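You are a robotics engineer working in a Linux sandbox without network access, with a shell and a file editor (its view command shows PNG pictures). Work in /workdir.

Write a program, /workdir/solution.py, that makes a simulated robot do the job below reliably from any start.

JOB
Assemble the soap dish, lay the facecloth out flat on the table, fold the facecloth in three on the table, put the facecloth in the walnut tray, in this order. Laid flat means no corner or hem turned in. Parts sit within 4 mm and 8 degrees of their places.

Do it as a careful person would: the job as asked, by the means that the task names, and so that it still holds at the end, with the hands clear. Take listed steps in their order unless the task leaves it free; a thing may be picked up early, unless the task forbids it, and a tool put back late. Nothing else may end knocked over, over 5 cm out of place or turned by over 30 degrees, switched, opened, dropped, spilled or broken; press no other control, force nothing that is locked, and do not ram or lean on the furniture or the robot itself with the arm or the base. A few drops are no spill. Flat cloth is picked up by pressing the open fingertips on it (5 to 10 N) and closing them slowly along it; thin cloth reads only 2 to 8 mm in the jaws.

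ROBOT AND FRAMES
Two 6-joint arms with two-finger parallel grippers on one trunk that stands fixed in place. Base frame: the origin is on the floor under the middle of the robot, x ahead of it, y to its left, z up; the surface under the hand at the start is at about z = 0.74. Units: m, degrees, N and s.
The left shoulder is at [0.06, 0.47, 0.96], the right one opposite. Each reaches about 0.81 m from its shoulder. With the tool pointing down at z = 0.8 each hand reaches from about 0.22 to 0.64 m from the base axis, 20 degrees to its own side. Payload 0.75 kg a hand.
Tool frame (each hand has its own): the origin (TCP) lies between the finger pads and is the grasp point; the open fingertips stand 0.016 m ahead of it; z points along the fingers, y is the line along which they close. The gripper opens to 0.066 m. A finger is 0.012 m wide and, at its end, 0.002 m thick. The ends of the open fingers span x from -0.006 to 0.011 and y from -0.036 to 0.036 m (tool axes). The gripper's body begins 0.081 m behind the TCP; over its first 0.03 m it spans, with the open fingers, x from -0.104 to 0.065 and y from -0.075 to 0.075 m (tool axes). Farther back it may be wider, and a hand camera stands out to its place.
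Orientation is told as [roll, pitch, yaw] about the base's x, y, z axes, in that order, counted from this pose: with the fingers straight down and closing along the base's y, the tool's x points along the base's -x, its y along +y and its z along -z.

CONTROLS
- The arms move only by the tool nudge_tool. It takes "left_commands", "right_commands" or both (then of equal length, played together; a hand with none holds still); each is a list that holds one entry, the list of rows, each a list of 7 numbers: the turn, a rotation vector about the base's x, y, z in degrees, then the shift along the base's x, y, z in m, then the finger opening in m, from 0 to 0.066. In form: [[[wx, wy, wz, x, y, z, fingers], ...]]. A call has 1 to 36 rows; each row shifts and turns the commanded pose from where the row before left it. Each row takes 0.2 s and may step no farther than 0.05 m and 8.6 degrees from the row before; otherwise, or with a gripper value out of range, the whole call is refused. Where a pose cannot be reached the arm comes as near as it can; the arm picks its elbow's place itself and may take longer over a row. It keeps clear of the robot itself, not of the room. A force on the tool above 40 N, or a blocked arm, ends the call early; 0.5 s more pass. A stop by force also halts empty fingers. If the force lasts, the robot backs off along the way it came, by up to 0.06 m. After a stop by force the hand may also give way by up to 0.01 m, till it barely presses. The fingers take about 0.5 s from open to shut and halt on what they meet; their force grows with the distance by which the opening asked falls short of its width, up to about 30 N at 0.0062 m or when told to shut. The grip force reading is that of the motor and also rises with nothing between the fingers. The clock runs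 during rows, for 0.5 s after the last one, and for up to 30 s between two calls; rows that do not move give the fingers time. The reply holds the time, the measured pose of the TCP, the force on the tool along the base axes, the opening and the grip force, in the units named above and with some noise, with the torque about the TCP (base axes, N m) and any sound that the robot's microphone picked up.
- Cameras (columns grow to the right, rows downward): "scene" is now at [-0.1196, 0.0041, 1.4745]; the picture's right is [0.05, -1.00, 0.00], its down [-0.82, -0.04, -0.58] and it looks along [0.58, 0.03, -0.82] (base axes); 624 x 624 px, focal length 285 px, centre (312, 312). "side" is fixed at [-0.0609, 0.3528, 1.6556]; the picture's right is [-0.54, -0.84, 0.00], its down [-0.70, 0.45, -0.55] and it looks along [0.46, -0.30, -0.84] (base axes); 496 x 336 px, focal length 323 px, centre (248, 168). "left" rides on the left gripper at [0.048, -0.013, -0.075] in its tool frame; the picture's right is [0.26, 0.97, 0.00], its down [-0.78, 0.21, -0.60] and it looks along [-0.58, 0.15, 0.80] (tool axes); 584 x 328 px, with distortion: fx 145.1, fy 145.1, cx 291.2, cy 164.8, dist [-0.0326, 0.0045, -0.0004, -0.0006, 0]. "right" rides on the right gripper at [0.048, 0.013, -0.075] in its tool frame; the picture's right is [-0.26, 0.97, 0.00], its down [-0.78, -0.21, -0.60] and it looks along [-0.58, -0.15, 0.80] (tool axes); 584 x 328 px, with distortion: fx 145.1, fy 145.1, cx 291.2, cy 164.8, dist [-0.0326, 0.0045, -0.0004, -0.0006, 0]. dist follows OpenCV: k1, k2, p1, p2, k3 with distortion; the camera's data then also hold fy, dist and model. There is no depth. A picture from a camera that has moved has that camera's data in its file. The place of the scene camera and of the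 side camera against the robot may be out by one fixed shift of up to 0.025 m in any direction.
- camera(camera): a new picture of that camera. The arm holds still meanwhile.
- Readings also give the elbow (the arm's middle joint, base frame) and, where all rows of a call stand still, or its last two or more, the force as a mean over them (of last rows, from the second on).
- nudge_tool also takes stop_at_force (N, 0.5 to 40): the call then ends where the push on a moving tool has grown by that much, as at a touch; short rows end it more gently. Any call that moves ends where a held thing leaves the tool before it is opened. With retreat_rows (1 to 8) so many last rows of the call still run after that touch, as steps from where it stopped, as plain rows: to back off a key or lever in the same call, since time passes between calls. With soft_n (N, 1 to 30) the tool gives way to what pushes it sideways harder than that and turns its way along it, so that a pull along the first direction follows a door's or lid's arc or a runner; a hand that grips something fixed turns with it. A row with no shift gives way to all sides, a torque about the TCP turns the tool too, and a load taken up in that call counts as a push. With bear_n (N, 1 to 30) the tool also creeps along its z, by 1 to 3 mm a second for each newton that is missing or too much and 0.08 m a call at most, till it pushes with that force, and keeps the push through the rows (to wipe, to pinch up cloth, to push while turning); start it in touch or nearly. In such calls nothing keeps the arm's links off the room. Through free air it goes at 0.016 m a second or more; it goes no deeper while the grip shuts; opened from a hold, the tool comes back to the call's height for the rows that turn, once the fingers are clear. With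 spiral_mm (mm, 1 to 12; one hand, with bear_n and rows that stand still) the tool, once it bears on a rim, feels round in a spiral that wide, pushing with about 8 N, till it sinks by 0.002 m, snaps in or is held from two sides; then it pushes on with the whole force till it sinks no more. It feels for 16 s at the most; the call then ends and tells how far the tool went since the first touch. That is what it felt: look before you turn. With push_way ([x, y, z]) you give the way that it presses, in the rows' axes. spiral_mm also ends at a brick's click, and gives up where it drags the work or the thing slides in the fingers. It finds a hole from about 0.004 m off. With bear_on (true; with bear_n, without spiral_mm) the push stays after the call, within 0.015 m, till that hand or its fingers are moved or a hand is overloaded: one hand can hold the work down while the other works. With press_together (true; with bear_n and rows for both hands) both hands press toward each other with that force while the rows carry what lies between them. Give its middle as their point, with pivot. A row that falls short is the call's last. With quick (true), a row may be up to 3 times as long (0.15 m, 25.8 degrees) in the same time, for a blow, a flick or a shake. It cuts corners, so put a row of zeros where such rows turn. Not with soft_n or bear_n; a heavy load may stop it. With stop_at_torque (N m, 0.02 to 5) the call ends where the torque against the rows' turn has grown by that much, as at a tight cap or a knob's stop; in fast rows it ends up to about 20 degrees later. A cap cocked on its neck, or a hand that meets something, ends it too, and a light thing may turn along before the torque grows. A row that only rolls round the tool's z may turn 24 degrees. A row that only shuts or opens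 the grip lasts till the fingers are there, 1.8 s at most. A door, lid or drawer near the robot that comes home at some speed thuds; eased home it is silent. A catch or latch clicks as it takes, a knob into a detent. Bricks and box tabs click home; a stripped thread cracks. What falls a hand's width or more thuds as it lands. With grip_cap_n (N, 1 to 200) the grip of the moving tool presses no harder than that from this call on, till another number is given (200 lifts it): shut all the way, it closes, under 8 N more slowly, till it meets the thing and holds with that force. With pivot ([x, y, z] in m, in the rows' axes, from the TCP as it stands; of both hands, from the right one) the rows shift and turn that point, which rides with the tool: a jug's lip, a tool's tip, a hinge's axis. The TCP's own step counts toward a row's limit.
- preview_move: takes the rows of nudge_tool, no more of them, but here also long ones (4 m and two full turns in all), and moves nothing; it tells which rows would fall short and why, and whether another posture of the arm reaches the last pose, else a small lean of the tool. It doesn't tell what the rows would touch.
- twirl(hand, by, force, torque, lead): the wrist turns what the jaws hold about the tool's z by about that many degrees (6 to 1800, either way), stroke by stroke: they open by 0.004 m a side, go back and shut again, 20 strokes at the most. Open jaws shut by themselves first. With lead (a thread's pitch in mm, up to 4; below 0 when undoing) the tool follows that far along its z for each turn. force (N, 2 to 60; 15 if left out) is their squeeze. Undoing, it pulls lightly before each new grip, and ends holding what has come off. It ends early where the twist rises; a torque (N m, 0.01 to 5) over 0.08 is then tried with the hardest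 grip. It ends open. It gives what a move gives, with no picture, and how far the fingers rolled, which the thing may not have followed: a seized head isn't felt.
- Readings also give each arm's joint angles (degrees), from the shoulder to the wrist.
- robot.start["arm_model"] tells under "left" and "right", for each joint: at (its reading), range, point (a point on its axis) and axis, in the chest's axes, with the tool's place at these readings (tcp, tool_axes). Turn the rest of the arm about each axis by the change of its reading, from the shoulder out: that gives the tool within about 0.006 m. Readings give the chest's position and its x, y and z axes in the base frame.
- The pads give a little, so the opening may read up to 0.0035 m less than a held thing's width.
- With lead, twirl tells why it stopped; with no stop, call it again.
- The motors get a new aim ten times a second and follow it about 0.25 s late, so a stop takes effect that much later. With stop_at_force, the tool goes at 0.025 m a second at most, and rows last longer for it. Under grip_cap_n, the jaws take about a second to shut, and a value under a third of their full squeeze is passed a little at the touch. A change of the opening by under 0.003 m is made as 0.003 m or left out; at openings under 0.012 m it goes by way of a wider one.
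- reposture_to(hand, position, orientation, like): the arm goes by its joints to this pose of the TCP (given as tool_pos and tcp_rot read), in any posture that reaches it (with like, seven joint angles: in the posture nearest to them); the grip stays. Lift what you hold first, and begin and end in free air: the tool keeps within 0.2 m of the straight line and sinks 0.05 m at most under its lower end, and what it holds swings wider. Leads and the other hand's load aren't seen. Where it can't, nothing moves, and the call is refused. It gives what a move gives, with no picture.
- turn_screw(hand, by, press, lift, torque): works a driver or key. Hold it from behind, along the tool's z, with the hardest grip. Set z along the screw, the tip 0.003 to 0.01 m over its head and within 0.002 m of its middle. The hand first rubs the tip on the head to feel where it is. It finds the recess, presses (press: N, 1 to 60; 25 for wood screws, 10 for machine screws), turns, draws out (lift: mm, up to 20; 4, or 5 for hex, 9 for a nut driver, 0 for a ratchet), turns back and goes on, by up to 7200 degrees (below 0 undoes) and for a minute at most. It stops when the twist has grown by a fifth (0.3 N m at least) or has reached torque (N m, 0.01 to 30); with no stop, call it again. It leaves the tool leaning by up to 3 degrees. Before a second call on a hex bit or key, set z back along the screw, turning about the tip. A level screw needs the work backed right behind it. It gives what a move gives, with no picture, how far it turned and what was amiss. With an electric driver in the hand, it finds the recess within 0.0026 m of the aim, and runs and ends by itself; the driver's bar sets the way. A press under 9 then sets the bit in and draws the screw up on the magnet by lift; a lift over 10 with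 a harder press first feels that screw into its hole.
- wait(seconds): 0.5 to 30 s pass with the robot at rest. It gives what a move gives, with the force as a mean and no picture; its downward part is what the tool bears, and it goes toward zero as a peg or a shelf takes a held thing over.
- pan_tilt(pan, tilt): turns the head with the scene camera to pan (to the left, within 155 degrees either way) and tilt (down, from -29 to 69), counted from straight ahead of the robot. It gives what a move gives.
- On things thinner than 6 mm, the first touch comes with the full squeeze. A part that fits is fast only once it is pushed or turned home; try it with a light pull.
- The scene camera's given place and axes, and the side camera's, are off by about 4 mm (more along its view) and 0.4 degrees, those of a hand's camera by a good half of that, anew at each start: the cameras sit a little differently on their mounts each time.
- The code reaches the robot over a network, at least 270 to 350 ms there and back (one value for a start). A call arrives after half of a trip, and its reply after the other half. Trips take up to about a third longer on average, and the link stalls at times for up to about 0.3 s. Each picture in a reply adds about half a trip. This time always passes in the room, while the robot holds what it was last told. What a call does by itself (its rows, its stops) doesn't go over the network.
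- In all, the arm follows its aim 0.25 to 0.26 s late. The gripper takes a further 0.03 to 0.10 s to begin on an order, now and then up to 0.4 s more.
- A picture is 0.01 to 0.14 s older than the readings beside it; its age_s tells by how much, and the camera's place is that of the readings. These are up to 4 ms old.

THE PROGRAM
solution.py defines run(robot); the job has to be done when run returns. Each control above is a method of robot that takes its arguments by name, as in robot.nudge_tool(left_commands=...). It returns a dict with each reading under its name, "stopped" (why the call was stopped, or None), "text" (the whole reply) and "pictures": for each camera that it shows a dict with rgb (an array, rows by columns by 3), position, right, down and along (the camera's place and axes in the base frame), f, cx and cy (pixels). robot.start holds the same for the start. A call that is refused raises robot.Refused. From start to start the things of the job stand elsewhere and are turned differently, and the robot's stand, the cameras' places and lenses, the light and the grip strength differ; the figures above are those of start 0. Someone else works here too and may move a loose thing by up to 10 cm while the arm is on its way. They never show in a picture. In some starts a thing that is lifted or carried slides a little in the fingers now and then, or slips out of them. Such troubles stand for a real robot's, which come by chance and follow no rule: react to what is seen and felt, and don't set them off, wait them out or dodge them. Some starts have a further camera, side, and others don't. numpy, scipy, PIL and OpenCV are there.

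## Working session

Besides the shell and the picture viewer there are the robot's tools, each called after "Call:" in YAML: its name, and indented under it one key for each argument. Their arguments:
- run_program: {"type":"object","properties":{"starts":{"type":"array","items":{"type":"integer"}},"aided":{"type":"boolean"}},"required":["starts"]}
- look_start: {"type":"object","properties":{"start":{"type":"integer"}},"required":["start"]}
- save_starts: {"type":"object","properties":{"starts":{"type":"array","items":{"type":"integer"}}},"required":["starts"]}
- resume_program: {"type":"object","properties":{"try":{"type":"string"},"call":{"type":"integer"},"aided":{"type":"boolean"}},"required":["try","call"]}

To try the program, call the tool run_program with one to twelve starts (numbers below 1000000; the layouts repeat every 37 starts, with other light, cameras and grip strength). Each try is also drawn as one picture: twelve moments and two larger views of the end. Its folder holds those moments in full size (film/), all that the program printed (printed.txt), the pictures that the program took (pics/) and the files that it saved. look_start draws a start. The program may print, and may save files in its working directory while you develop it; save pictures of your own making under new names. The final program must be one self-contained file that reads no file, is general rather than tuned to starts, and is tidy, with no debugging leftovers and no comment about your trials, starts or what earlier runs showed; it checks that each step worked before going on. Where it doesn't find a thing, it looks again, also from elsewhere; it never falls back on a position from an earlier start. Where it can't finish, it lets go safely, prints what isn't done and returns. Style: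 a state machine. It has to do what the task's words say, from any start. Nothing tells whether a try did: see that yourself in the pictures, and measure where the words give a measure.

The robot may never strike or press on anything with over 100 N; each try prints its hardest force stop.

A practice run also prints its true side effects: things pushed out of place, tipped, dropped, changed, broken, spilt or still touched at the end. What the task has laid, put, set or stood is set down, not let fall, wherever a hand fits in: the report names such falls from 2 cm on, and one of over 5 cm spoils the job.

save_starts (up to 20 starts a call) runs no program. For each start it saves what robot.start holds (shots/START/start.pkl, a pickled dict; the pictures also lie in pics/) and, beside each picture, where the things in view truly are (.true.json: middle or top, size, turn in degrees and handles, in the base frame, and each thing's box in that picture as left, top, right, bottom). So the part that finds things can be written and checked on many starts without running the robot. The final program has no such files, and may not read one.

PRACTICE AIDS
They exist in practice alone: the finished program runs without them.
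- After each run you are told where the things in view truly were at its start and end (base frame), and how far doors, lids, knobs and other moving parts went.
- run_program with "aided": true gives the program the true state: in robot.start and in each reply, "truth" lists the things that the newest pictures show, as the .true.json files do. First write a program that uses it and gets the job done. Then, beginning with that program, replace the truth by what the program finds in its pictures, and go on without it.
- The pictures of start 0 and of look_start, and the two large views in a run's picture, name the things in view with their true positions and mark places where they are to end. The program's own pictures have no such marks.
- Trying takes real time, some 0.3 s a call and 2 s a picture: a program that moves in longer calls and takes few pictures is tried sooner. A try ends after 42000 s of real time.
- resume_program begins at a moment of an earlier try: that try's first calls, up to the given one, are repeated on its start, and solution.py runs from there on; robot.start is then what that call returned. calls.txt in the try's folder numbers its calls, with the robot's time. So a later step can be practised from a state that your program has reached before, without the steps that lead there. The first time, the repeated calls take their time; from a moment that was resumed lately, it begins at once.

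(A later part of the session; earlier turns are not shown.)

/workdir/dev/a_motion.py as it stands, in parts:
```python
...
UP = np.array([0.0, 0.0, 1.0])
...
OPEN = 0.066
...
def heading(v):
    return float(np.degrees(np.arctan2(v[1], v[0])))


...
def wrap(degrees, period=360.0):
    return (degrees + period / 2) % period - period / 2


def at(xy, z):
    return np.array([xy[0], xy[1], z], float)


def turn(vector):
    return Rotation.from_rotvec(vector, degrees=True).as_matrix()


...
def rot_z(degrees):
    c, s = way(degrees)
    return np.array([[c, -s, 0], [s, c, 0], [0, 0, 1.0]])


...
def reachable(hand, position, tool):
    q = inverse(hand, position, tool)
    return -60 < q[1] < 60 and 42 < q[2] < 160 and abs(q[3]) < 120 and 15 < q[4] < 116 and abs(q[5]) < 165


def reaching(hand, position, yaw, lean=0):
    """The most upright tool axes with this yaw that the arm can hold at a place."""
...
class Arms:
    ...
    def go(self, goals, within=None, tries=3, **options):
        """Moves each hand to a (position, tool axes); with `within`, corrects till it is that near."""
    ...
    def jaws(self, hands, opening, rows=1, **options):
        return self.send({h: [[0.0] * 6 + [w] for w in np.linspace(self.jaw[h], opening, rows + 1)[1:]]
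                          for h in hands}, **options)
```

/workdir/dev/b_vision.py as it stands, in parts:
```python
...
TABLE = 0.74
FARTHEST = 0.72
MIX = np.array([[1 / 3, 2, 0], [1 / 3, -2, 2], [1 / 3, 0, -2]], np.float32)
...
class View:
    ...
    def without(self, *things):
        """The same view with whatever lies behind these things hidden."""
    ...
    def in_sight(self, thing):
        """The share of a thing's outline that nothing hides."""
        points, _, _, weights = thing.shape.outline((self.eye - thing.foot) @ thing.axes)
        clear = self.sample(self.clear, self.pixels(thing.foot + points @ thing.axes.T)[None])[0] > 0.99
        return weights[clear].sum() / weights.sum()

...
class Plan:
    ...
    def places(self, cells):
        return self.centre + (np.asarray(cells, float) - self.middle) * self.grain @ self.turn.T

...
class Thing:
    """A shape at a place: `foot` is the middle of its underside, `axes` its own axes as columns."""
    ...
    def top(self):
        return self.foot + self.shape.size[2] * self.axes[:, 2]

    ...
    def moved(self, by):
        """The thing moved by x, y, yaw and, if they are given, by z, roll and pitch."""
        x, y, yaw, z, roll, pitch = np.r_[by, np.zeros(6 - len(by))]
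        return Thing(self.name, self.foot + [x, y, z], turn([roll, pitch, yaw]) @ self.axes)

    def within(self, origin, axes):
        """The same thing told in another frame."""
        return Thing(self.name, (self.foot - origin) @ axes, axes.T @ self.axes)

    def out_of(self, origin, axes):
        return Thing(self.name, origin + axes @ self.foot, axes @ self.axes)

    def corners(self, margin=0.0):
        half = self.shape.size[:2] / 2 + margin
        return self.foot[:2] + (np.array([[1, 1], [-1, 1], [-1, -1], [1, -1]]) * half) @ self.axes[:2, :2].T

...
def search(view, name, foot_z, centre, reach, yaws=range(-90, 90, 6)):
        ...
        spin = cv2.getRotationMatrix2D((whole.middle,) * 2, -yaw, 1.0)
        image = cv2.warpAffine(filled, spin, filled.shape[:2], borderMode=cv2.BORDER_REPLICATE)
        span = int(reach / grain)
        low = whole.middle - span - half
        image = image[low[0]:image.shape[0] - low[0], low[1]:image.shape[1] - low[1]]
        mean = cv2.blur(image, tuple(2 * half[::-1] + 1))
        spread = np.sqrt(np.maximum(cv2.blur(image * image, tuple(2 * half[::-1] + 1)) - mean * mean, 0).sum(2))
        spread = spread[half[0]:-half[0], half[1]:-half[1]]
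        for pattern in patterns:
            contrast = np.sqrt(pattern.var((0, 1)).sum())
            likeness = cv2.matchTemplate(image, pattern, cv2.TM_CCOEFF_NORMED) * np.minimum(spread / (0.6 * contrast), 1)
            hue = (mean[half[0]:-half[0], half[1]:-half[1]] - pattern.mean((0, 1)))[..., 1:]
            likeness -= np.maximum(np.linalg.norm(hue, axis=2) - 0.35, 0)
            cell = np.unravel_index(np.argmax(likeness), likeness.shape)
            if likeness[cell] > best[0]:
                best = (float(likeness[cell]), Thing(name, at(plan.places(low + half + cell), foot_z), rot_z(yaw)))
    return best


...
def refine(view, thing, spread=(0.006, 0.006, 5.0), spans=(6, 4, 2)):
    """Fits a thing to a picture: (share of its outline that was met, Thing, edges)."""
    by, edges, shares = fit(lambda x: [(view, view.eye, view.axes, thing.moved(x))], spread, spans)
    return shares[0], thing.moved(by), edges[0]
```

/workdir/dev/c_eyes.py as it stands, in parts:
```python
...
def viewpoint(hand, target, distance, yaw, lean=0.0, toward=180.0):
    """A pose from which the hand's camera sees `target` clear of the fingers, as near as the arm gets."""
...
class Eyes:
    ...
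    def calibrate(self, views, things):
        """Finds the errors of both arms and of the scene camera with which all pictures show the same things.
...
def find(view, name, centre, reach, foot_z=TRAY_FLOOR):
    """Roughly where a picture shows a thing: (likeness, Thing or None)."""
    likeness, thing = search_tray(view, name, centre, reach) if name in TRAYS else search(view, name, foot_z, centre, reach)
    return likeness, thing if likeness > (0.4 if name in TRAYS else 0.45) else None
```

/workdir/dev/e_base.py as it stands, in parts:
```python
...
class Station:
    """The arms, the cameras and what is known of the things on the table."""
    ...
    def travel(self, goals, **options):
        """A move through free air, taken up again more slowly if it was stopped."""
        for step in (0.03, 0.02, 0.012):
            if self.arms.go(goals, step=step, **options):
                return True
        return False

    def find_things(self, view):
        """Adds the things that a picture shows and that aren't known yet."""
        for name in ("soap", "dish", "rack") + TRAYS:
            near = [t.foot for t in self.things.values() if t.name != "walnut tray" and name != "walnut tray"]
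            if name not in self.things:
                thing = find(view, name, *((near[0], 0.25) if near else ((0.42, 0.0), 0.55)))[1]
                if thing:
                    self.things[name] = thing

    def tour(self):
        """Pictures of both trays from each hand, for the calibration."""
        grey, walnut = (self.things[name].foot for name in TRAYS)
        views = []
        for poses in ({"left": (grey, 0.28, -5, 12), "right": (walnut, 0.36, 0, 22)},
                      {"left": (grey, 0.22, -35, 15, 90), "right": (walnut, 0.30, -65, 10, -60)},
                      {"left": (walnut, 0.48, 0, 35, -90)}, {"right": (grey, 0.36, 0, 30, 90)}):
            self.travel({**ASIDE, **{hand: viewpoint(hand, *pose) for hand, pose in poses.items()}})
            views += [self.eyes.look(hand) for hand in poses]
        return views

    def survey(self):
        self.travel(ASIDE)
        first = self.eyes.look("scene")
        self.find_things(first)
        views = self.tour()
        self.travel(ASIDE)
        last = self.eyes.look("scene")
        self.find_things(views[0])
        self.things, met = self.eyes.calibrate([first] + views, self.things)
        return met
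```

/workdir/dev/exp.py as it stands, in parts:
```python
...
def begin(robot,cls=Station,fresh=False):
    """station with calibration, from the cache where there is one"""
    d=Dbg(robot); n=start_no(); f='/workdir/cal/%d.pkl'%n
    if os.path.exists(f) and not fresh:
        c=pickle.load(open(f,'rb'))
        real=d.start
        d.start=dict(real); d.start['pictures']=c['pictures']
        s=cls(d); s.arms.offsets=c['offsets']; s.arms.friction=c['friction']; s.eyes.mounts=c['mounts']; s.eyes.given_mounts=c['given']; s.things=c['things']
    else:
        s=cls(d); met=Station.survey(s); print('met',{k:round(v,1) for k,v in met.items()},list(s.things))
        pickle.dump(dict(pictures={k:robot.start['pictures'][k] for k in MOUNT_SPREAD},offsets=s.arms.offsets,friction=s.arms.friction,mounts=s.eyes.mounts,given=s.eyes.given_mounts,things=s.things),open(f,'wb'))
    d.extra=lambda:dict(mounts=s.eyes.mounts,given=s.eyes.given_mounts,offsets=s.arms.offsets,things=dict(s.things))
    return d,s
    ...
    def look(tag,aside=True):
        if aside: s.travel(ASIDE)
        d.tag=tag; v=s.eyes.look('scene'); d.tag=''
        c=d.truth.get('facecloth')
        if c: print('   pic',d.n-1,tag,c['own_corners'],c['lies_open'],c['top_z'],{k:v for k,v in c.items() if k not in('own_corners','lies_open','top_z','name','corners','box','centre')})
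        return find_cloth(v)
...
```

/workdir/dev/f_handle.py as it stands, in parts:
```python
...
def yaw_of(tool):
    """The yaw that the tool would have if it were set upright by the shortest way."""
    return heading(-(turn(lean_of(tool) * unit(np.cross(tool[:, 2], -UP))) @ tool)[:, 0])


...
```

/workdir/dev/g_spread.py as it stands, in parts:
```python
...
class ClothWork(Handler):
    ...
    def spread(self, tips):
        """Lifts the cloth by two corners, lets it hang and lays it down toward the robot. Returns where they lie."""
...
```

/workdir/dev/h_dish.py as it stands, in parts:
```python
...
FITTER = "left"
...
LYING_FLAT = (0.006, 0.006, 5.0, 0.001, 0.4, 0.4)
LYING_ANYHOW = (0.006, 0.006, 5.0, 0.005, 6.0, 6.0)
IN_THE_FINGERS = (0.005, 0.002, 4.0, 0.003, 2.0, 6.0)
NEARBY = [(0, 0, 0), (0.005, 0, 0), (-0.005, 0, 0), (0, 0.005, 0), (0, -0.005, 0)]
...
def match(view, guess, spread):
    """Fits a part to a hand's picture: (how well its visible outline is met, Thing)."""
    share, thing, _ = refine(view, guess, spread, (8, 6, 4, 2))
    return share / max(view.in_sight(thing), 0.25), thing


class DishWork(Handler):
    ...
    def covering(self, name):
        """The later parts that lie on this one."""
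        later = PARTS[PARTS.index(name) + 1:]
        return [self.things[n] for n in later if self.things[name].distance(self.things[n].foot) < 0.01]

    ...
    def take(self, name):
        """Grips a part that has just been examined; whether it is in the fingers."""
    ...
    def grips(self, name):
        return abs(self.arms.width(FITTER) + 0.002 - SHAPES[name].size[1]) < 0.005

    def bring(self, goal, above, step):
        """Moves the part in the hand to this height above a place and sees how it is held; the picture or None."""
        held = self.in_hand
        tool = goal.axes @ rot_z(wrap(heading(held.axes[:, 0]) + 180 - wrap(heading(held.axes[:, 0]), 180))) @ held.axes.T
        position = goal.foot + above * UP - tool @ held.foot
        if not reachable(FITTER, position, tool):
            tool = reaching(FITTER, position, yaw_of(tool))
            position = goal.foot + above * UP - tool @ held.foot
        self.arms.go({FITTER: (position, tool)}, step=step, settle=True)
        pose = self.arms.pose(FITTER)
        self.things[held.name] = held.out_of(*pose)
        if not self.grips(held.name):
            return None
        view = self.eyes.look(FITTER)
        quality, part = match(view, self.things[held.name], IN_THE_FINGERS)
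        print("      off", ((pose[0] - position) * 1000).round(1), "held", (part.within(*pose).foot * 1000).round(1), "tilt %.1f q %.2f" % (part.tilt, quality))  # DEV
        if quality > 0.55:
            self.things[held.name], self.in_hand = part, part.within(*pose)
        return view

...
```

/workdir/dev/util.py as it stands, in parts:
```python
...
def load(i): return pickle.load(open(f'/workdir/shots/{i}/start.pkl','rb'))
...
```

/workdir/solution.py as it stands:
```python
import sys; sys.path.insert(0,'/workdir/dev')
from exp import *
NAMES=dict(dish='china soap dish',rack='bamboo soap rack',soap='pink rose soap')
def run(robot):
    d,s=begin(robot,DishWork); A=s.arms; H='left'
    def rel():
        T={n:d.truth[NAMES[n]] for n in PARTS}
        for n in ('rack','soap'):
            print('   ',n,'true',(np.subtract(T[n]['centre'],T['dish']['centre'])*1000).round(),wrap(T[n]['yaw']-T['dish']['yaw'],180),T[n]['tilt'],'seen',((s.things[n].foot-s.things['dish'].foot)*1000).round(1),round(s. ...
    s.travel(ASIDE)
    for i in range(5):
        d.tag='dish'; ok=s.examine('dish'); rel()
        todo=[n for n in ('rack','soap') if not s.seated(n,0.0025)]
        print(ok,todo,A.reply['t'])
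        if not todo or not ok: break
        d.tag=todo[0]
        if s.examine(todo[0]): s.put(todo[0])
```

```bash
cd /workdir; python3 - <<'E'
s=open('dev/b_vision.py').read()
s=s.replace("FARTHEST = 0.72","NEAREST, FARTHEST = 0.21, 0.72")
s=s.replace('''        for pattern in patterns:
            contrast''','''        off_table = plan.places(low + half + np.moveaxis(np.indices(spread.shape), 0, -1))[..., 0] < NEAREST
        for pattern in patterns:
            contrast''')
s=s.replace("likeness -= np.maximum(np.linalg.norm(hue, axis=2) - 0.35, 0)","likeness -= np.maximum(np.linalg.norm(hue, axis=2) - 0.35, 0) + off_table")
open('dev/b_vision.py','w').write(s)

s=open('dev/e_base.py').read()
i=s.index('    def find_things'); j=s.index('    def tour')
s=s[:i]+'''    def look_round(self, names):
        """Finds things with the scene camera, and those that it misses with the hands' cameras."""
        self.travel(ASIDE)
        scene = self.eyes.look("scene")
        found = {name: find(scene, name, (0.42, 0.0), 0.55)[1] for name in names}
        for hand, target in (("left", (0.36, 0.27)), ("right", (0.42, -0.3)), ("left", (0.42, 0.0))):
            if not all(found.values()):
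                self.travel({**ASIDE, hand: viewpoint(hand, at(target, TABLE), 0.36, 0, 15)})
                view = self.eyes.look(hand)
                found = {name: thing or find(view, name, target, 0.3)[1] for name, thing in found.items()}
        self.things.update({name: thing for name, thing in found.items() if thing})
        return scene, [name for name in names if not found[name]]

'''+s[j:]
i=s.index('    def survey')
s=s[:i]+'''    def survey(self):
        """Finds all rigid things and calibrates the arms and cameras on them; whether that worked."""
        scene, missing = self.look_round(TRAYS + PARTS)
        if set(missing) & set(TRAYS):
            return False
        views = self.tour()
        self.travel(ASIDE)
        later = self.eyes.look("scene")
        for name, thing in self.things.items():
            before, after = (find(view, name, thing.foot, 0.12)[1] for view in (scene, later))
            if before and (after is None or np.abs(before.corners(0.0).mean(0) - after.foot[:2]).max() > 0.008):
                print("   moved:", name)  # DEV
                return False
        self.things, met = self.eyes.calibrate([scene] + views, self.things)
        print("   met", {k: round(v, 1) for k, v in met.items()}, missing)  # DEV
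        return min(met.values()) > 1.5
'''
s=s.replace("np.abs(before.corners(0.0).mean(0) - after.foot[:2]).max()","np.linalg.norm(before.foot - after.foot)")
open('dev/e_base.py','w').write(s)

s=open('dev/h_dish.py').read()
i=s.index('    def bring(')
s=s[:i]+'''    def bring(self, goal, step=0.006):
        """Moves the part in the hand to a pose and sees how it is held; the picture, or None if the part is lost."""
        held = self.in_hand
        tool = goal.axes @ rot_z(wrap(heading(held.axes[:, 0]) + 180 - held.yaw)) @ held.axes.T
        if not reachable(FITTER, goal.foot - tool @ held.foot, tool):
            tool = reaching(FITTER, goal.foot - tool @ held.foot, yaw_of(tool))
        self.arms.go({FITTER: (goal.foot - tool @ held.foot, tool)}, step=step, twist=3.0, settle=True)
        pose = self.arms.pose(FITTER)
        self.things[held.name] = held.out_of(*pose)
        if not self.grips(held.name):
            return None
        view = self.eyes.look(FITTER)
        quality, part = max((match(view, self.things[held.name].moved(by), IN_THE_FINGERS) for by in SLID), key=lambda f: f[0])
        print("      off", ((part.foot - goal.foot) * 1000).round(1), "held", (part.within(*pose).foot * 1000).round(1), "tilt %.1f q %.2f" % (part.tilt, quality))  # DEV
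        if quality > 0.55:
            self.things[held.name], self.in_hand = part, part.within(*pose)
        return view

    def way_in(self, name):
        """The poses by which a part comes down into its seat.

        The rack goes in with one side low, slides till that side meets the wall of the dish, and is then levelled."""
        seat = self.seat(name)
        rim = self.things["dish"].top[2] - seat.foot[2]
        tips = self.tips(FITTER)[2] - self.things[name].foot[2]
        stages = {"rack": [(0.004, rim + 0.016, 10), (0.004, rim + 0.009, 10), (0.004, rim, 10),
                           (-0.002, rim - 0.001, 10), (-0.002, max(rim + 0.002 - tips, 0.0), 0)],
                  "soap": [(0, up, 0) for up in (0.015, 0.009, 0.004, 0.0)]}[name]
        return [Thing(name, [0, aside, up], turn([roll, 0, 0])).out_of(seat.foot, seat.axes) for aside, up, roll in stages]

    def dish_stays(self, view, name):
        """Whether the dish is still under the part in the hand, as far as a picture can tell."""
        view = view.without(*{self.things[name], *self.covering("dish")})
        dish = self.things["dish"]
        share, found, _ = refine(view, dish, LYING_FLAT)
        print("      dish again", ((found.foot - dish.foot) * 1000).round(1), "%.2f of %.2f" % (share, view.in_sight(dish)))  # DEV
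        return view.in_sight(dish) < 0.1 or share > 0.3 * view.in_sight(dish)

    def put(self, name):
        """Takes a part that has just been examined and sets it in its seat, or back if the dish has been moved."""
        if self.take(name):
            origin, path = self.things[name], self.way_in(name)
            lifted = Thing(name, at(origin.foot, path[0].foot[2]), origin.axes)
            view = self.bring(lifted, 0.012) and self.bring(path[0], 0.015) and self.bring(path[1])
            if view and not self.dish_stays(view, name):
                path[2:] = [path[0], lifted, origin.moved([0, 0, 0, 0.002])]
            for goal in path[2:]:
                view = view and self.bring(goal, 0.008)
        self.arms.jaws([FITTER], OPEN, 3)
        position, tool = self.arms.pose(FITTER)
        self.arms.go({FITTER: (position + 0.035 * UP, tool)}, step=0.012)
'''
s=s.replace("IN_THE_FINGERS = (0.005, 0.002, 4.0, 0.003, 2.0, 6.0)","IN_THE_FINGERS = (0.005, 0.002, 4.0, 0.003, 4.0, 6.0)\nSLID = [(0, 0, 0), (0, 0, 0, -0.004), (0, 0, 0, 0, 0, 8), (0, 0, 0, 0, 0, -8)]")
open('dev/h_dish.py','w').write(s)
s=open('dev/exp.py').read()
s=s.replace("s=cls(d); met=Station.survey(s); print('met',{k:round(v,1) for k,v in met.items()},list(s.things))","s=cls(d); print('survey',Station.survey(s) or Station.survey(s),list(s.things))")
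open('dev/exp.py','w').write(s)
E
rm cal/11.pkl; sed -i 's/range(5)/range(5)/' solution.py; python3 -c "
import sys; sys.path.insert(0,'dev'); import exp"
```

```text
(no output)
```

Call:
run_program:
  starts: [0,11,18,6]
  aided: true

```text
start 0: the program ran to its end; ended at 183 s after 152 calls; force stops 0; side effects: none; picture: runs/026_start0/film.png
truly, at the start (base frame, m): china soap dish middle [0.283, 0.198, 0.755], turned -1.0 degrees; bamboo soap rack middle [0.284, 0.298, 0.756], turned -1.0 degrees; pink rose soap middle [0.285, 0.386, 0.758], turned -1.0 degrees; facecloth middle [0.536, 0.316, 0.757], its own corners [[0.64, 0.279, 0.753], [0.553, 0.354, 0.742], [0.555, 0.388, 0.756], [0.485, 0.198, 0.743]], 35% lying open; table top [0.588, -0.128, 0.74], turned 90.0 degrees; walnut tray top [0.416, -0.32, 0.746], turned 74.0 degrees; grey soap tray middle [0.284, 0.286, 0.746], turned -91.0 degrees; walnut tray middle [0.416, -0.32, 0.753], turned -106.0 degrees
truly, at the end (base frame, m): china soap dish middle [0.284, 0.195, 0.755], turned 0.0 degrees; bamboo soap rack middle [0.282, 0.195, 0.762], turned 0.0 degrees; pink rose soap middle [0.284, 0.19, 0.785], turned 0.0 degrees; facecloth middle [0.536, 0.316, 0.757], its own corners [[0.64, 0.279, 0.753], [0.553, 0.354, 0.742], [0.555, 0.388, 0.756], [0.485, 0.198, 0.743]], 35% lying open; table top [0.588, -0.128, 0.74], turned 90.0 degrees; walnut tray top [0.416, -0.32, 0.746], turned 74.0 degrees; grey soap tray middle [0.284, 0.286, 0.746], turned -91.0 degrees
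 tilt 0.6 q 0.93
      rack [286.  197.7 752. ] yaw 0.6 tilt 0.0 quality 1.00
      dish [287.8 196.8 746. ] yaw 0.7 tilt 0.0 quality 1.00
    rack true [-2.  1.  7.] 0.0 0 seen [-1.7  0.9  6. ] -0.1
    soap true [  1. 192.   3.] -1.0 0 seen [ -0.1 191.2  -0. ] -1.0
True ['soap'] 83.7
      soap [288.  388.2 745.4] yaw -0.4 tilt 0.0 quality 0.97
      soap [288.5 387.7 743.1] yaw -0.4 tilt 4.3 quality 1.01
      off [-0.4  0.6  0.6]
      off [5.3 1.1 2.1] held [ 2.2  0.1 23.8] tilt 5.0 q 0.91
      off [-3.1  2.3 -2.8] held [ 2.9  0.9 23.6] tilt 1.3 q 0.88
      off [ 0.7 -2.6  0.1] held [ 2.9  1.1 23.7] tilt 0.5 q 0.97
      dish again [ 0.1 -0.1  0. ] 0.25 of 0.25
      off [-0.8  2.  -2.1] held [ 2.9  1.3 23.8] tilt 0.9 q 0.92
      off [ 0.5 -0.2 -0.1] held [ 2.3  1.5 24.4] tilt 1.0 q 1.05
      soap [287.7 197.1 768.5] yaw 1.5 tilt 3.9 quality 0.88
      rack [285.8 197.3 751.9] yaw 0.4 tilt 0.0 quality 0.96
      dish [287.5 196.6 746. ] yaw 0.8 tilt 0.0 quality 1.00
    rack true [-2.  1.  7.] 0.0 0 seen [-1.7  0.7  5.9] -0.4
    soap true [-2.  0. 30.] 1.0 0 seen [ 0.2  0.5 22.5] 0.7
True ['soap'] 120.0
      soap [286.2 193.6 772.5] yaw 1.5 tilt 15.2 quality 1.06
      soap [287.5 197.8 770.8] yaw 2.3 tilt 4.9 quality 0.83
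      off [ 3.7 -2.6  3. ]
      off [ 0.5 -2.6 -1.9] held [ 8.3  1.8 28.3] tilt 5.7 q 0.94
      off [-2.8  1.7 -1.4] held [ 8.5  1.3 28.4] tilt 1.7 q 1.00
      off [ 3.6 -2.8  4.8] held [ 8.2  0.8 28.1] tilt 2.0 q 0.93
      dish again [ 0.5  0.  -0. ] 0.38 of 0.38
      off [ 0.5 -1.6  0.5] held [ 8.6  0.4 28.2] tilt 1.4 q 1.00
      off [ 0.7 -0.9  1.4] held [ 8.6  0.2 28.1] tilt 0.4 q 1.00
      soap [287.5 198.4 770.9] yaw 1.0 tilt 16.6 quality 1.20
      rack [285.9 197.6 751.7] yaw 0.5 tilt 0.0 quality 1.00
      dish [287.7 196.6 746. ] yaw 0.9 tilt 0.0 quality 0.97
    rack true [-2.  0.  7.] 0.0 0 seen [-1.8  1.   5.7] -0.3
    soap true [-2. -3. 30.] 1.0 0 seen [-0.2  1.9 24.9] 0.2
True ['soap'] 152.7
      soap [287.3 198.4 771.2] yaw 1.2 tilt 16.1 quality 1.23
      soap [287.1 194.8 771.7] yaw 0.8 tilt 0.0 quality 0.99
      off [-3.1  1.  -2.4]
      off [ 5.6 -2.2  2.9] held [ 0.6 -0.1 23.1] tilt 4.1 q 0.91
      off [ 0.7 -0.2  1.6] held [ 0.5  1.2 23.3] tilt 1.6 q 0.95
      off [-0.5 -0.3 -0.6] held [ 0.2  1.1 23.6] tilt 1.0 q 0.96
      dish again [ 0.4 -0.1 -0. ] 0.32 of 0.34
      off [-2.6  4.2 -2. ] held [ 0.7  1.4 23.4] tilt 0.6 q 0.88
      off [ 1.4 -2.3  0.4] held [ 0.5  0.9 23.8] tilt 0.7 q 1.17

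start 11: the program ran to its end; ended at 295 s after 181 calls; force stops 0; side effects: none; picture: runs/026_start11/film.png
truly, at the start (base frame, m): china soap dish middle [0.293, 0.243, 0.755], turned 2.0 degrees; bamboo soap rack middle [0.333, 0.325, 0.754], turned -2.0 degrees; pink rose soap middle [0.285, 0.431, 0.758], turned 2.0 degrees; facecloth middle [0.588, 0.295, 0.757], its own corners [[0.707, 0.278, 0.743], [0.597, 0.341, 0.743], [0.595, 0.371, 0.762], [0.503, 0.163, 0.743]], 36% lying open; table top [0.588, -0.128, 0.74], turned 90.0 degrees; walnut tray top [0.435, -0.373, 0.746], turned 83.0 degrees; grey soap tray middle [0.289, 0.331, 0.746], turned -88.0 degrees; walnut tray middle [0.435, -0.373, 0.753], turned -97.0 degrees
truly, at the end (base frame, m): china soap dish middle [0.294, 0.241, 0.755], turned 3.0 degrees; bamboo soap rack middle [0.292, 0.241, 0.762], turned 3.0 degrees; pink rose soap middle [0.292, 0.236, 0.785], turned 3.0 degrees; facecloth middle [0.588, 0.295, 0.757], its own corners [[0.707, 0.278, 0.743], [0.597, 0.341, 0.743], [0.595, 0.371, 0.762], [0.503, 0.163, 0.743]], 36% lying open; table top [0.588, -0.128, 0.74], turned 90.0 degrees; walnut tray top [0.435, -0.373, 0.746], turned 83.0 degrees; grey soap tray middle [0.289, 0.331, 0.746], turned -88.0 degrees
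t 12.6 quality 1.02
      rack [292.6 240.2 751.7] yaw 2.7 tilt 0.0 quality 0.98
      dish [294.7 240.2 746. ] yaw 2.5 tilt 0.0 quality 1.00
    rack true [-2.  0.  7.] 0.0 0 seen [-2.1 -0.   5.7] 0.1
    soap true [ 0.  0. 30.] 1.0 0 seen [ 0.2 -3.3 26.7] 1.1
True ['soap'] 195.0
      soap [295.6 240.4 769. ] yaw 3.5 tilt 3.5 quality 0.88
      soap [296.1 241.1 770.9] yaw 3.7 tilt 0.0 quality 0.81
      off [ 1.9 -2.1  0.9]
      off [-1.2  0.5 -0.5] held [ 6.5  1.2 26. ] tilt 2.8 q 1.00
      off [-1.4 -0.5 -1.5] held [ 6.5  1.3 25.8] tilt 1.0 q 1.00
      off [-0.2  1.5 -0.4] held [ 6.6  1.1 25.8] tilt 0.7 q 1.00
      dish again [-0.1  0.1  0.1] 0.37 of 0.35
      off [-1.2  1.2 -2.2] held [ 6.6  1.5 26. ] tilt 0.3 q 1.00
      off [ 3.1 -1.9  2.5] held [ 6.4  1.6 25.9] tilt 1.1 q 1.00
      soap [296.1 234.  772.4] yaw 1.4 tilt 14.8 quality 1.20
      rack [292.7 240.4 752. ] yaw 2.6 tilt 0.0 quality 1.00
      dish [294.7 240.6 746. ] yaw 2.7 tilt 0.0 quality 1.00
    rack true [-1.  0.  7.] 0.0 0 seen [-2.  -0.2  5.9] -0.1
    soap true [ 2. -3. 30.] -1.0 0 seen [ 1.4 -6.6 26.3] -1.3
True ['soap'] 228.4
      soap [298.2 236.7 771.4] yaw 0.2 tilt 7.4 quality 1.04
      soap [296.5 234.1 772.6] yaw 0.8 tilt 14.4 quality 0.91
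      off [-0.1 -0.2  0.5]
      off [ 2.  -3.2  1.7] held [ 4.1  0.7 29.6] tilt 16.6 q 0.75
      off [ 0.1  2.8 -2.1] held [ 3.3  1.2 28.4] tilt 3.1 q 0.86
      off [-2.3 -0.2 -2.5] held [ 4.   1.1 29.1] tilt 2.9 q 0.79
      dish again [ 0.1 -0.2  0. ] 0.34 of 0.34
      off [-1.2  0.7  0.3] held [ 4.   0.9 29.1] tilt 3.0 q 0.82
      off [ 1.9 -4.6  4.9] held [ 3.9  1.1 29.6] tilt 1.9 q 0.78
      soap [295.6 236.6 769.5] yaw 2.5 tilt 2.5 quality 0.88
      rack [292.5 241.2 752.2] yaw 2.6 tilt 0.1 quality 1.00
      dish [294.6 240.6 746. ] yaw 2.6 tilt 0.0 quality 1.00
    rack true [-2.  1.  7.] 0.0 0 seen [-2.   0.5  6.2] 0.1
    soap true [ 1. -3. 30.] 0.0 0 seen [ 1.  -4.  23.5] -0.1
True ['soap'] 263.6
      soap [295.2 237.5 771.2] yaw 2.2 tilt 0.0 quality 0.93
      soap [294.9 234.4 772.1] yaw 2.7 tilt 13.3 quality 0.99
      off [ 1.  -0.4  1.1]
      off [ 6.7 -3.3  4. ] held [ 4.1  1.3 29.5] tilt 14.6 q 0.72
      off [-0.2  1.8 -0.4] held [ 4.8  1.5 30.4] tilt 1.2 q 0.97
      off [-1.3  2.6 -3.3] held [ 4.6  1.9 30.3] tilt 0.8 q 0.97
      dish again [ 0.  -0.1  0. ] 0.35 of 0.35
      off [-0.7  1.   0.3] held [ 4.7  1.9 30.8] tilt 0.9 q 0.97
      off [ 0.2 -1.7  1.9] held [ 4.8  1.9 30.3] tilt 0.9 q 0.97

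start 18: the program ran to its end; ended at 278 s after 132 calls; force stops 1, the hardest at 53 N; side effects: none; picture: runs/026_start18/film.png
truly, at the start (base frame, m): china soap dish middle [0.264, 0.059, 0.755], turned 7.0 degrees; bamboo soap rack middle [0.252, 0.158, 0.756], turned 7.0 degrees; pink rose soap middle [0.241, 0.246, 0.758], turned 7.0 degrees; facecloth middle [0.494, 0.168, 0.757], its own corners [[0.607, 0.157, 0.744], [0.498, 0.213, 0.743], [0.438, 0.293, 0.772], [0.414, 0.03, 0.743]], 38% lying open; table top [0.538, -0.279, 0.74], turned 90.0 degrees; walnut tray top [0.396, -0.516, 0.746], turned 92.0 degrees; grey soap tray middle [0.253, 0.147, 0.746], turned -83.0 degrees
truly, at the end (base frame, m): china soap dish middle [0.264, 0.059, 0.755], turned 7.0 degrees; bamboo soap rack middle [0.252, 0.158, 0.756], turned 7.0 degrees; pink rose soap middle [0.241, 0.246, 0.758], turned 7.0 degrees; facecloth middle [0.494, 0.168, 0.757], its own corners [[0.607, 0.157, 0.744], [0.498, 0.213, 0.743], [0.438, 0.293, 0.772], [0.414, 0.03, 0.743]], 38% lying open; table top [0.538, -0.279, 0.74], turned 90.0 degrees; walnut tray top [0.396, -0.516, 0.746], turned 92.0 degrees; soap dish leaflet middle [0.766, -0.285, 0.873], turned -105.0 degrees; grey soap tray middle [0.253, 0.147, 0.746], turned -83.0 degrees; walnut tray middle [0.396, -0.516, 0.753], turned -88.0 degrees
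   met {'scene': 2.8, 'left': 1.4, 'right': 1.3} []
   met {'scene': 2.8, 'left': 0.7, 'right': 2.1} ['rack']
survey False ['grey tray', 'walnut tray', 'dish', 'rack', 'soap']
      dish [263.   66.4 744.5] yaw 6.6 tilt 7.0 quality 0.76
    rack true [-12.  99.   1.] 0.0 0 seen [ 360.  -382.9    1.5] 71.4
    soap true [-23. 187.   3.] 0.0 0 seen [-19.  187.5   1.5] 0.1
True ['rack', 'soap'] 145.0
      rack [ 617.5 -312.2  738.1] yaw 79.2 tilt 26.1 quality 0.75
      rack [ 616.5 -311.9  738.6] yaw 78.7 tilt 25.4 quality 0.75
      off [-168.1  181.4   48.3]
      dish [263.1  63.9 746.4] yaw 7.0 tilt 6.6 quality 0.78
    rack true [-12.  99.   1.] 0.0 0 seen [ 353.4 -375.8   -7.8] 71.8
    soap true [-23. 187.   3.] 0.0 0 seen [-19.2 190.   -0.4] -0.2
True ['rack', 'soap'] 170.7
      rack [ 618.3 -312.4  742.3] yaw 78.2 tilt 29.8 quality 0.75
      rack [ 615.2 -315.8  743.5] yaw 74.0 tilt 30.1 quality 1.09
      off [-145.2  162.    59.9]
      dish [262.8  66.4 744.3] yaw 6.9 tilt 6.7 quality 0.78
    rack true [-12.  99.   1.] 0.0 0 seen [ 352.4 -382.2   -0.8] 67.1
    soap true [-23. 187.   3.] 0.0 0 seen [-18.9 187.5   1.7] -0.2
True ['rack', 'soap'] 201.4
      rack [ 603.8 -304.7  747.8] yaw 82.8 tilt 27.5 quality 0.76
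      rack [ 600.4 -294.1  751.3] yaw 84.0 tilt 27.2 quality 0.75
      rack [ 606.9 -295.9  748.6] yaw 82.9 tilt 28.0 quality 0.75
      dish [263.   63.8 746.7] yaw 6.9 tilt 7.3 quality 0.76
    rack true [-12.  99.   1.] 0.0 0 seen [ 337.4 -357.9    4.6] 77.1
    soap true [-23. 187.   3.] 0.0 0 seen [-19.1 190.1  -0.7] -0.2
True ['rack', 'soap'] 232.7
      rack [ 606.7 -295.8  748.5] yaw 83.0 tilt 27.6 quality 0.75
      rack [ 610.5 -296.9  745.4] yaw 82.0 tilt 27.0 quality 0.75
      dish [264.1  65.9 741.6] yaw 6.1 tilt 0.1 quality 0.76
    rack true [-12.  99.   1.] 0.0 0 seen [ 342.6 -361.7    6.9] 76.9
    soap true [-23. 187.   3.] 0.0 0 seen [-20.2 188.    4.4] 0.6
True ['rack', 'soap'] 254.7
      rack [ 610.7 -297.   745.7] yaw 82.1 tilt 26.8 quality 0.75
      rack [ 610.1 -299.8  745.1] yaw 78.7 tilt 26.7 quality 1.09
      off [-156.7  160.8   37.2]

start 6: the program ran to its end; ended at 228 s after 163 calls; force stops 0; side effects: none; picture: runs/026_start6/film.png
truly, at the start (base frame, m): china soap dish middle [0.294, 0.104, 0.755], turned -7.0 degrees; bamboo soap rack middle [0.307, 0.203, 0.756], turned -7.0 degrees; pink rose soap middle [0.296, 0.29, 0.758], turned 129.0 degrees; facecloth middle [0.548, 0.168, 0.758], its own corners [[0.664, 0.18, 0.746], [0.544, 0.222, 0.743], [0.546, 0.239, 0.763], [0.504, 0.015, 0.743]], 34% lying open; table top [0.588, -0.229, 0.74], turned 90.0 degrees; walnut tray top [0.411, -0.438, 0.746], turned 76.0 degrees; grey soap tray middle [0.305, 0.192, 0.746], turned -97.0 degrees; walnut tray middle [0.411, -0.438, 0.753], turned -104.0 degrees
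truly, at the end (base frame, m): china soap dish middle [0.294, 0.102, 0.755], turned -7.0 degrees; bamboo soap rack middle [0.292, 0.102, 0.762], turned -7.0 degrees; pink rose soap middle [0.295, 0.101, 0.785], turned 173.0 degrees; facecloth middle [0.548, 0.168, 0.758], its own corners [[0.664, 0.18, 0.746], [0.544, 0.222, 0.743], [0.546, 0.239, 0.763], [0.504, 0.015, 0.743]], 34% lying open; table top [0.588, -0.229, 0.74], turned 90.0 degrees; walnut tray top [0.411, -0.438, 0.746], turned 76.0 degrees; grey soap tray middle [0.305, 0.192, 0.746], turned -97.0 degrees; walnut tray middle [0.411, -0.438, 0.753], turned -104.0 degrees
t 17.6 quality 0.96
      rack [288.7 100.3 751.7] yaw -6.7 tilt 0.0 quality 0.94
      dish [290.7 100.  746. ] yaw -6.9 tilt 0.0 quality 1.00
    rack true [-2.  0.  7.] 0.0 0 seen [-1.9  0.4  5.7] 0.2
    soap true [ 1. -3. 30.] 0.0 0 seen [ 1.5  2.  24.6] -0.7
True ['soap'] 133.4
      soap [291.8 101.8 770.6] yaw -7.8 tilt 17.1 quality 1.13
      soap [291.4  98.2 772. ] yaw -7.5 tilt 0.0 quality 0.96
      off [-3.7  1.4 -4.6]
      off [ 5.5 -4.2  8.5] held [-0.5  0.4 20.5] tilt 3.3 q 0.81
      off [-1.   0.7 -0.2] held [-0.6  1.3 20.5] tilt 1.8 q 0.94
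      off [ 2.5 -0.1  0.4] held [-0.6  1.3 20.9] tilt 0.3 q 0.95
      dish again [-0.2  0.1  0. ] 0.34 of 0.34
      off [-1.   1.4 -0.7] held [-0.4  1.4 20.8] tilt 0.9 q 0.92
      off [2.1 0.1 0.8] held [-0.6  0.9 20.4] tilt 0.7 q 0.90
      soap [293.7  99.  769. ] yaw -7.8 tilt 3.9 quality 0.76
      rack [288.6 100.4 751.6] yaw -6.6 tilt 0.0 quality 0.90
      dish [290.6 100.2 746.2] yaw -6.9 tilt 0.0 quality 1.00
    rack true [-2.  0.  7.] 0.0 0 seen [-1.9  0.2  5.5] 0.3
    soap true [ 2. -1. 30.] -1.0 0 seen [ 3.1 -1.3 22.9] -0.9
True ['soap'] 165.5
      soap [293.2  98.9 769.3] yaw -7.7 tilt 4.5 quality 0.81
      soap [296.   98.3 768.6] yaw -7.9 tilt 3.0 quality 0.79
      off [ 0.4 -0.4  1.3]
      off [-3.9  2.3 -3. ] held [ 7.5  0.8 23.7] tilt 1.9 q 1.00
      off [ 0.3  2.  -0.2] held [ 7.5  1.3 24. ] tilt 0.7 q 1.00
      off [ 1.  -1.6 -1.3] held [ 7.5  1.2 23.9] tilt 0.3 q 1.00
      dish again [-0.  -0.2  0.2] 0.40 of 0.38
      off [-2.6  1.1 -1.7] held [ 7.7  0.7 23.4] tilt 0.4 q 0.97
      off [ 1.2 -1.   1.5] held [ 7.6  1.2 23.6] tilt 0.5 q 0.97
      soap [290.4  97.1 770.2] yaw -6.2 tilt 7.2 quality 0.91
      rack [288.8 100.3 752.1] yaw -6.6 tilt 0.0 quality 0.98
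      dish [290.6 100.  746.1] yaw -6.9 tilt 0.0 quality 1.00
    rack true [-2.  0.  7.] 0.0 0 seen [-1.8  0.3  6. ] 0.4
    soap true [ 0. -2. 30.] 1.0 0 seen [-0.2 -2.9 24. ] 0.7
True ['soap'] 198.2
      soap [291.7  98.5 769.4] yaw -6.3 tilt 4.6 quality 0.88
      soap [291.4  98.7 770.1] yaw -5.9 tilt 4.2 quality 0.78
      off [ 3.  -1.5  3.9]
      off [-1.4  0.7 -5.3] held [ 8.5  1.5 26.7] tilt 3.1 q 0.98
      off [-1.   0.8 -0.7] held [ 8.4  1.1 26.8] tilt 0.5 q 1.00
      off [-0.9  3.5 -3.6] held [ 8.5  1.3 27.1] tilt 1.0 q 0.99
      dish again [0.  0.1 0.1] 0.38 of 0.37
      off [ 1.  -0.2 -1.6] held [ 8.6  1.6 27.1] tilt 0.2 q 1.16
      off [1.4 1.1 0.5] held [ 8.4  1.7 27.1] tilt 0.2 q 1.12
```

```bash
cd /workdir; for r in 0 11 6; do head -n 30 runs/026_start$r/printed.txt | grep -v "quality\|true"; echo; done; python3 - <<'E'
import sys; sys.path.insert(0,'dev')
import pickle,glob,cv2,numpy as np
fs=sorted(glob.glob('runs/026_start11/p*.pkl')); fs=[f for f in fs if 'soap' in f or 'dish' in f]; print([f[-20:] for f in fs[:14]])
ims=[]
for k in (2,3,4,7,9,10):
    p=pickle.load(open(fs[k],'rb')); im=p['rgb'][20:220,210:410]
    ims.append(cv2.resize(im,(500,500),interpolation=cv2.INTER_CUBIC))
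cv2.imwrite('view/a.png',np.vstack([np.hstack(ims[:3]),np.hstack(ims[3:])])[:,:,::-1]); print('ok')
E
```

```text
True ['rack', 'soap'] 11.5
      off [ 1.3 -0.2  0.4]
      off [ 2.9 -2.4  1.7] held [ 6.1  0.7 28.4] tilt 0.5 q 0.78
      off [-1.3  2.6 -2. ] held [ 6.1  0.5 27.9] tilt 9.9 q 0.77
      off [ 0.5 -2.1 -0.6] held [ 6.1  0.1 28. ] tilt 9.8 q 0.83
      dish again [-0.  -0.2  0. ] 0.34 of 0.34
      off [ 0.6 -0.4  0.3] held [ 6.5  0.5 27.7] tilt 9.5 q 0.91
      off [ 0.9 -0.1  0.5] held [ 6.2  0.4 27.9] tilt 10.0 q 0.92
      off [-3.   1.9 -1.3] held [ 6.3  0.7 27.9] tilt 0.7 q 0.95
True ['rack', 'soap'] 47.9
      off [ 2.1 -2.9  1.6]
      off [ 1.2 -2.9 -0. ] held [ 6.7  0.9 30.7] tilt 0.6 q 0.76
      off [ 1.8 -0.9  0.1] held [ 6.8  1.1 30.4] tilt 9.5 q 0.76
      off [ 0.6 -1.1 -0.8] held [ 6.9  1.  30.5] tilt 9.6 q 0.84
      dish again [ 0.8 -2.5  0. ] 0.35 of 0.35
      off [-0.6 -0.5  0.4] held [ 7.2  0.9 30.6] tilt 9.8 q 0.95
      off [ 1.8 -1.1  1.6] held [ 6.8  0.6 30.3] tilt 9.8 q 0.91
      off [-0.9  0.6  0.9] held [ 7.1  0.7 30.5] tilt 0.6 q 0.93

   moved: walnut tray
   met {'scene': 3.8, 'left': 7.3, 'right': 3.2} []
survey True ['grey tray', 'walnut tray', 'dish', 'rack', 'soap']
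True ['rack', 'soap'] 120.0
      off [-1.2  2.2  0.4]
      off [2.2 1.3 3.2] held [ 3.4  0.2 27.4] tilt 3.3 q 0.80
      off [ 1.7  2.4 -0.5] held [ 3.4  0.7 27. ] tilt 10.2 q 0.95
      off [ 1.4 -1.8  0. ] held [ 3.4  0.5 27.4] tilt 9.7 q 0.94
      dish again [ 0.   0.1 -0. ] 0.34 of 0.34
      off [-0.9 -0.1  0. ] held [ 3.5  0.6 27.6] tilt 9.9 q 0.97
      off [ 2.1 -0.2  2.5] held [ 3.3  0.6 27.2] tilt 10.5 q 0.91
      off [-1.2 -0.1  1.2] held [ 3.5  0.4 27.1] tilt 0.3 q 0.93
True ['soap'] 158.4
      off [-3.5  0.2 -2.3]
      off [ 4.1 -0.4  0.3] held [ 0.5  0.5 22.9] tilt 4.1 q 0.96
      off [ 1.1  2.9 -2.1] held [ 0.3  0.7 23.2] tilt 1.6 q 1.24
      off [-4.4  3.  -2.3] held [ 0.6  0.9 23.5] tilt 0.1 q 1.00
      dish again [-0.  -0.5  0. ] 0.32 of 0.32
      off [ 4.2 -4.   3.2] held [-0.4  1.1 23.3] tilt 1.2 q 1.28

   met {'scene': 4.9, 'left': 7.3, 'right': 5.1} []
survey True ['grey tray', 'walnut tray', 'dish', 'rack', 'soap']
True ['rack', 'soap'] 61.3
      off [-1.6  0.1 -0.2]
      off [ 1.9 -0.5  0.4] held [ 2.5  0.4 27.4] tilt 0.6 q 0.76
      off [-0.6  2.7 -3.5] held [ 2.8  0.2 27.1] tilt 10.1 q 0.80
      off [-1.2 -0.2 -0.2] held [ 3.3 -0.2 27. ] tilt 10.4 q 0.72
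      dish again [-0.4 -0.3  0. ] 0.32 of 0.29
      off [-2.1  1.2 -2.4] held [ 3.3  0.  27.2] tilt 9.6 q 0.79
      off [2.2 0.1 2.4] held [ 2.5  0.2 27.1] tilt 10.3 q 0.76
      off [-1.4 -0.  -0.2] held [ 3.1  0.1 26.8] tilt 0.8 q 0.83
True ['soap'] 97.2
      off [-1.3  2.6  0.9]
      off [ 5.7 -2.1  1.7] held [ 0.6  2.1 26. ] tilt 6.7 q 1.04
      off [ 1.1  1.7 -5.6] held [ 0.2  1.4 26.3] tilt 0.8 q 1.12
      off [-1.3  1.6 -3.7] held [ 0.8  1.3 26.3] tilt 0.4 q 1.08
      dish again [-0.4  0.   0. ] 0.34 of 0.32
      off [ 0.7 -3.3  5.4] held [ 1.   1.1 25.8] tilt 1.6 q 1.01
      off [ 0.6 -1.3  0.8] held [ 0.8  0.9 25.9] tilt 0.3 q 1.08

['1/p018_left_dish.pkl', '1/p027_left_dish.pkl', '1/p028_left_soap.pkl', '1/p029_left_soap.pkl', '1/p030_left_soap.pkl', '1/p031_left_soap.pkl', '1/p032_left_soap.pkl', '1/p033_left_soap.pkl', '1/p034_left_soap.pkl', '1/p035_left_dish.pkl', '1/p036_left_soap.pkl', '1/p037_left_soap.pkl', '1/p038_left_soap.pkl', '1/p039_left_soap.pkl']
ok
```

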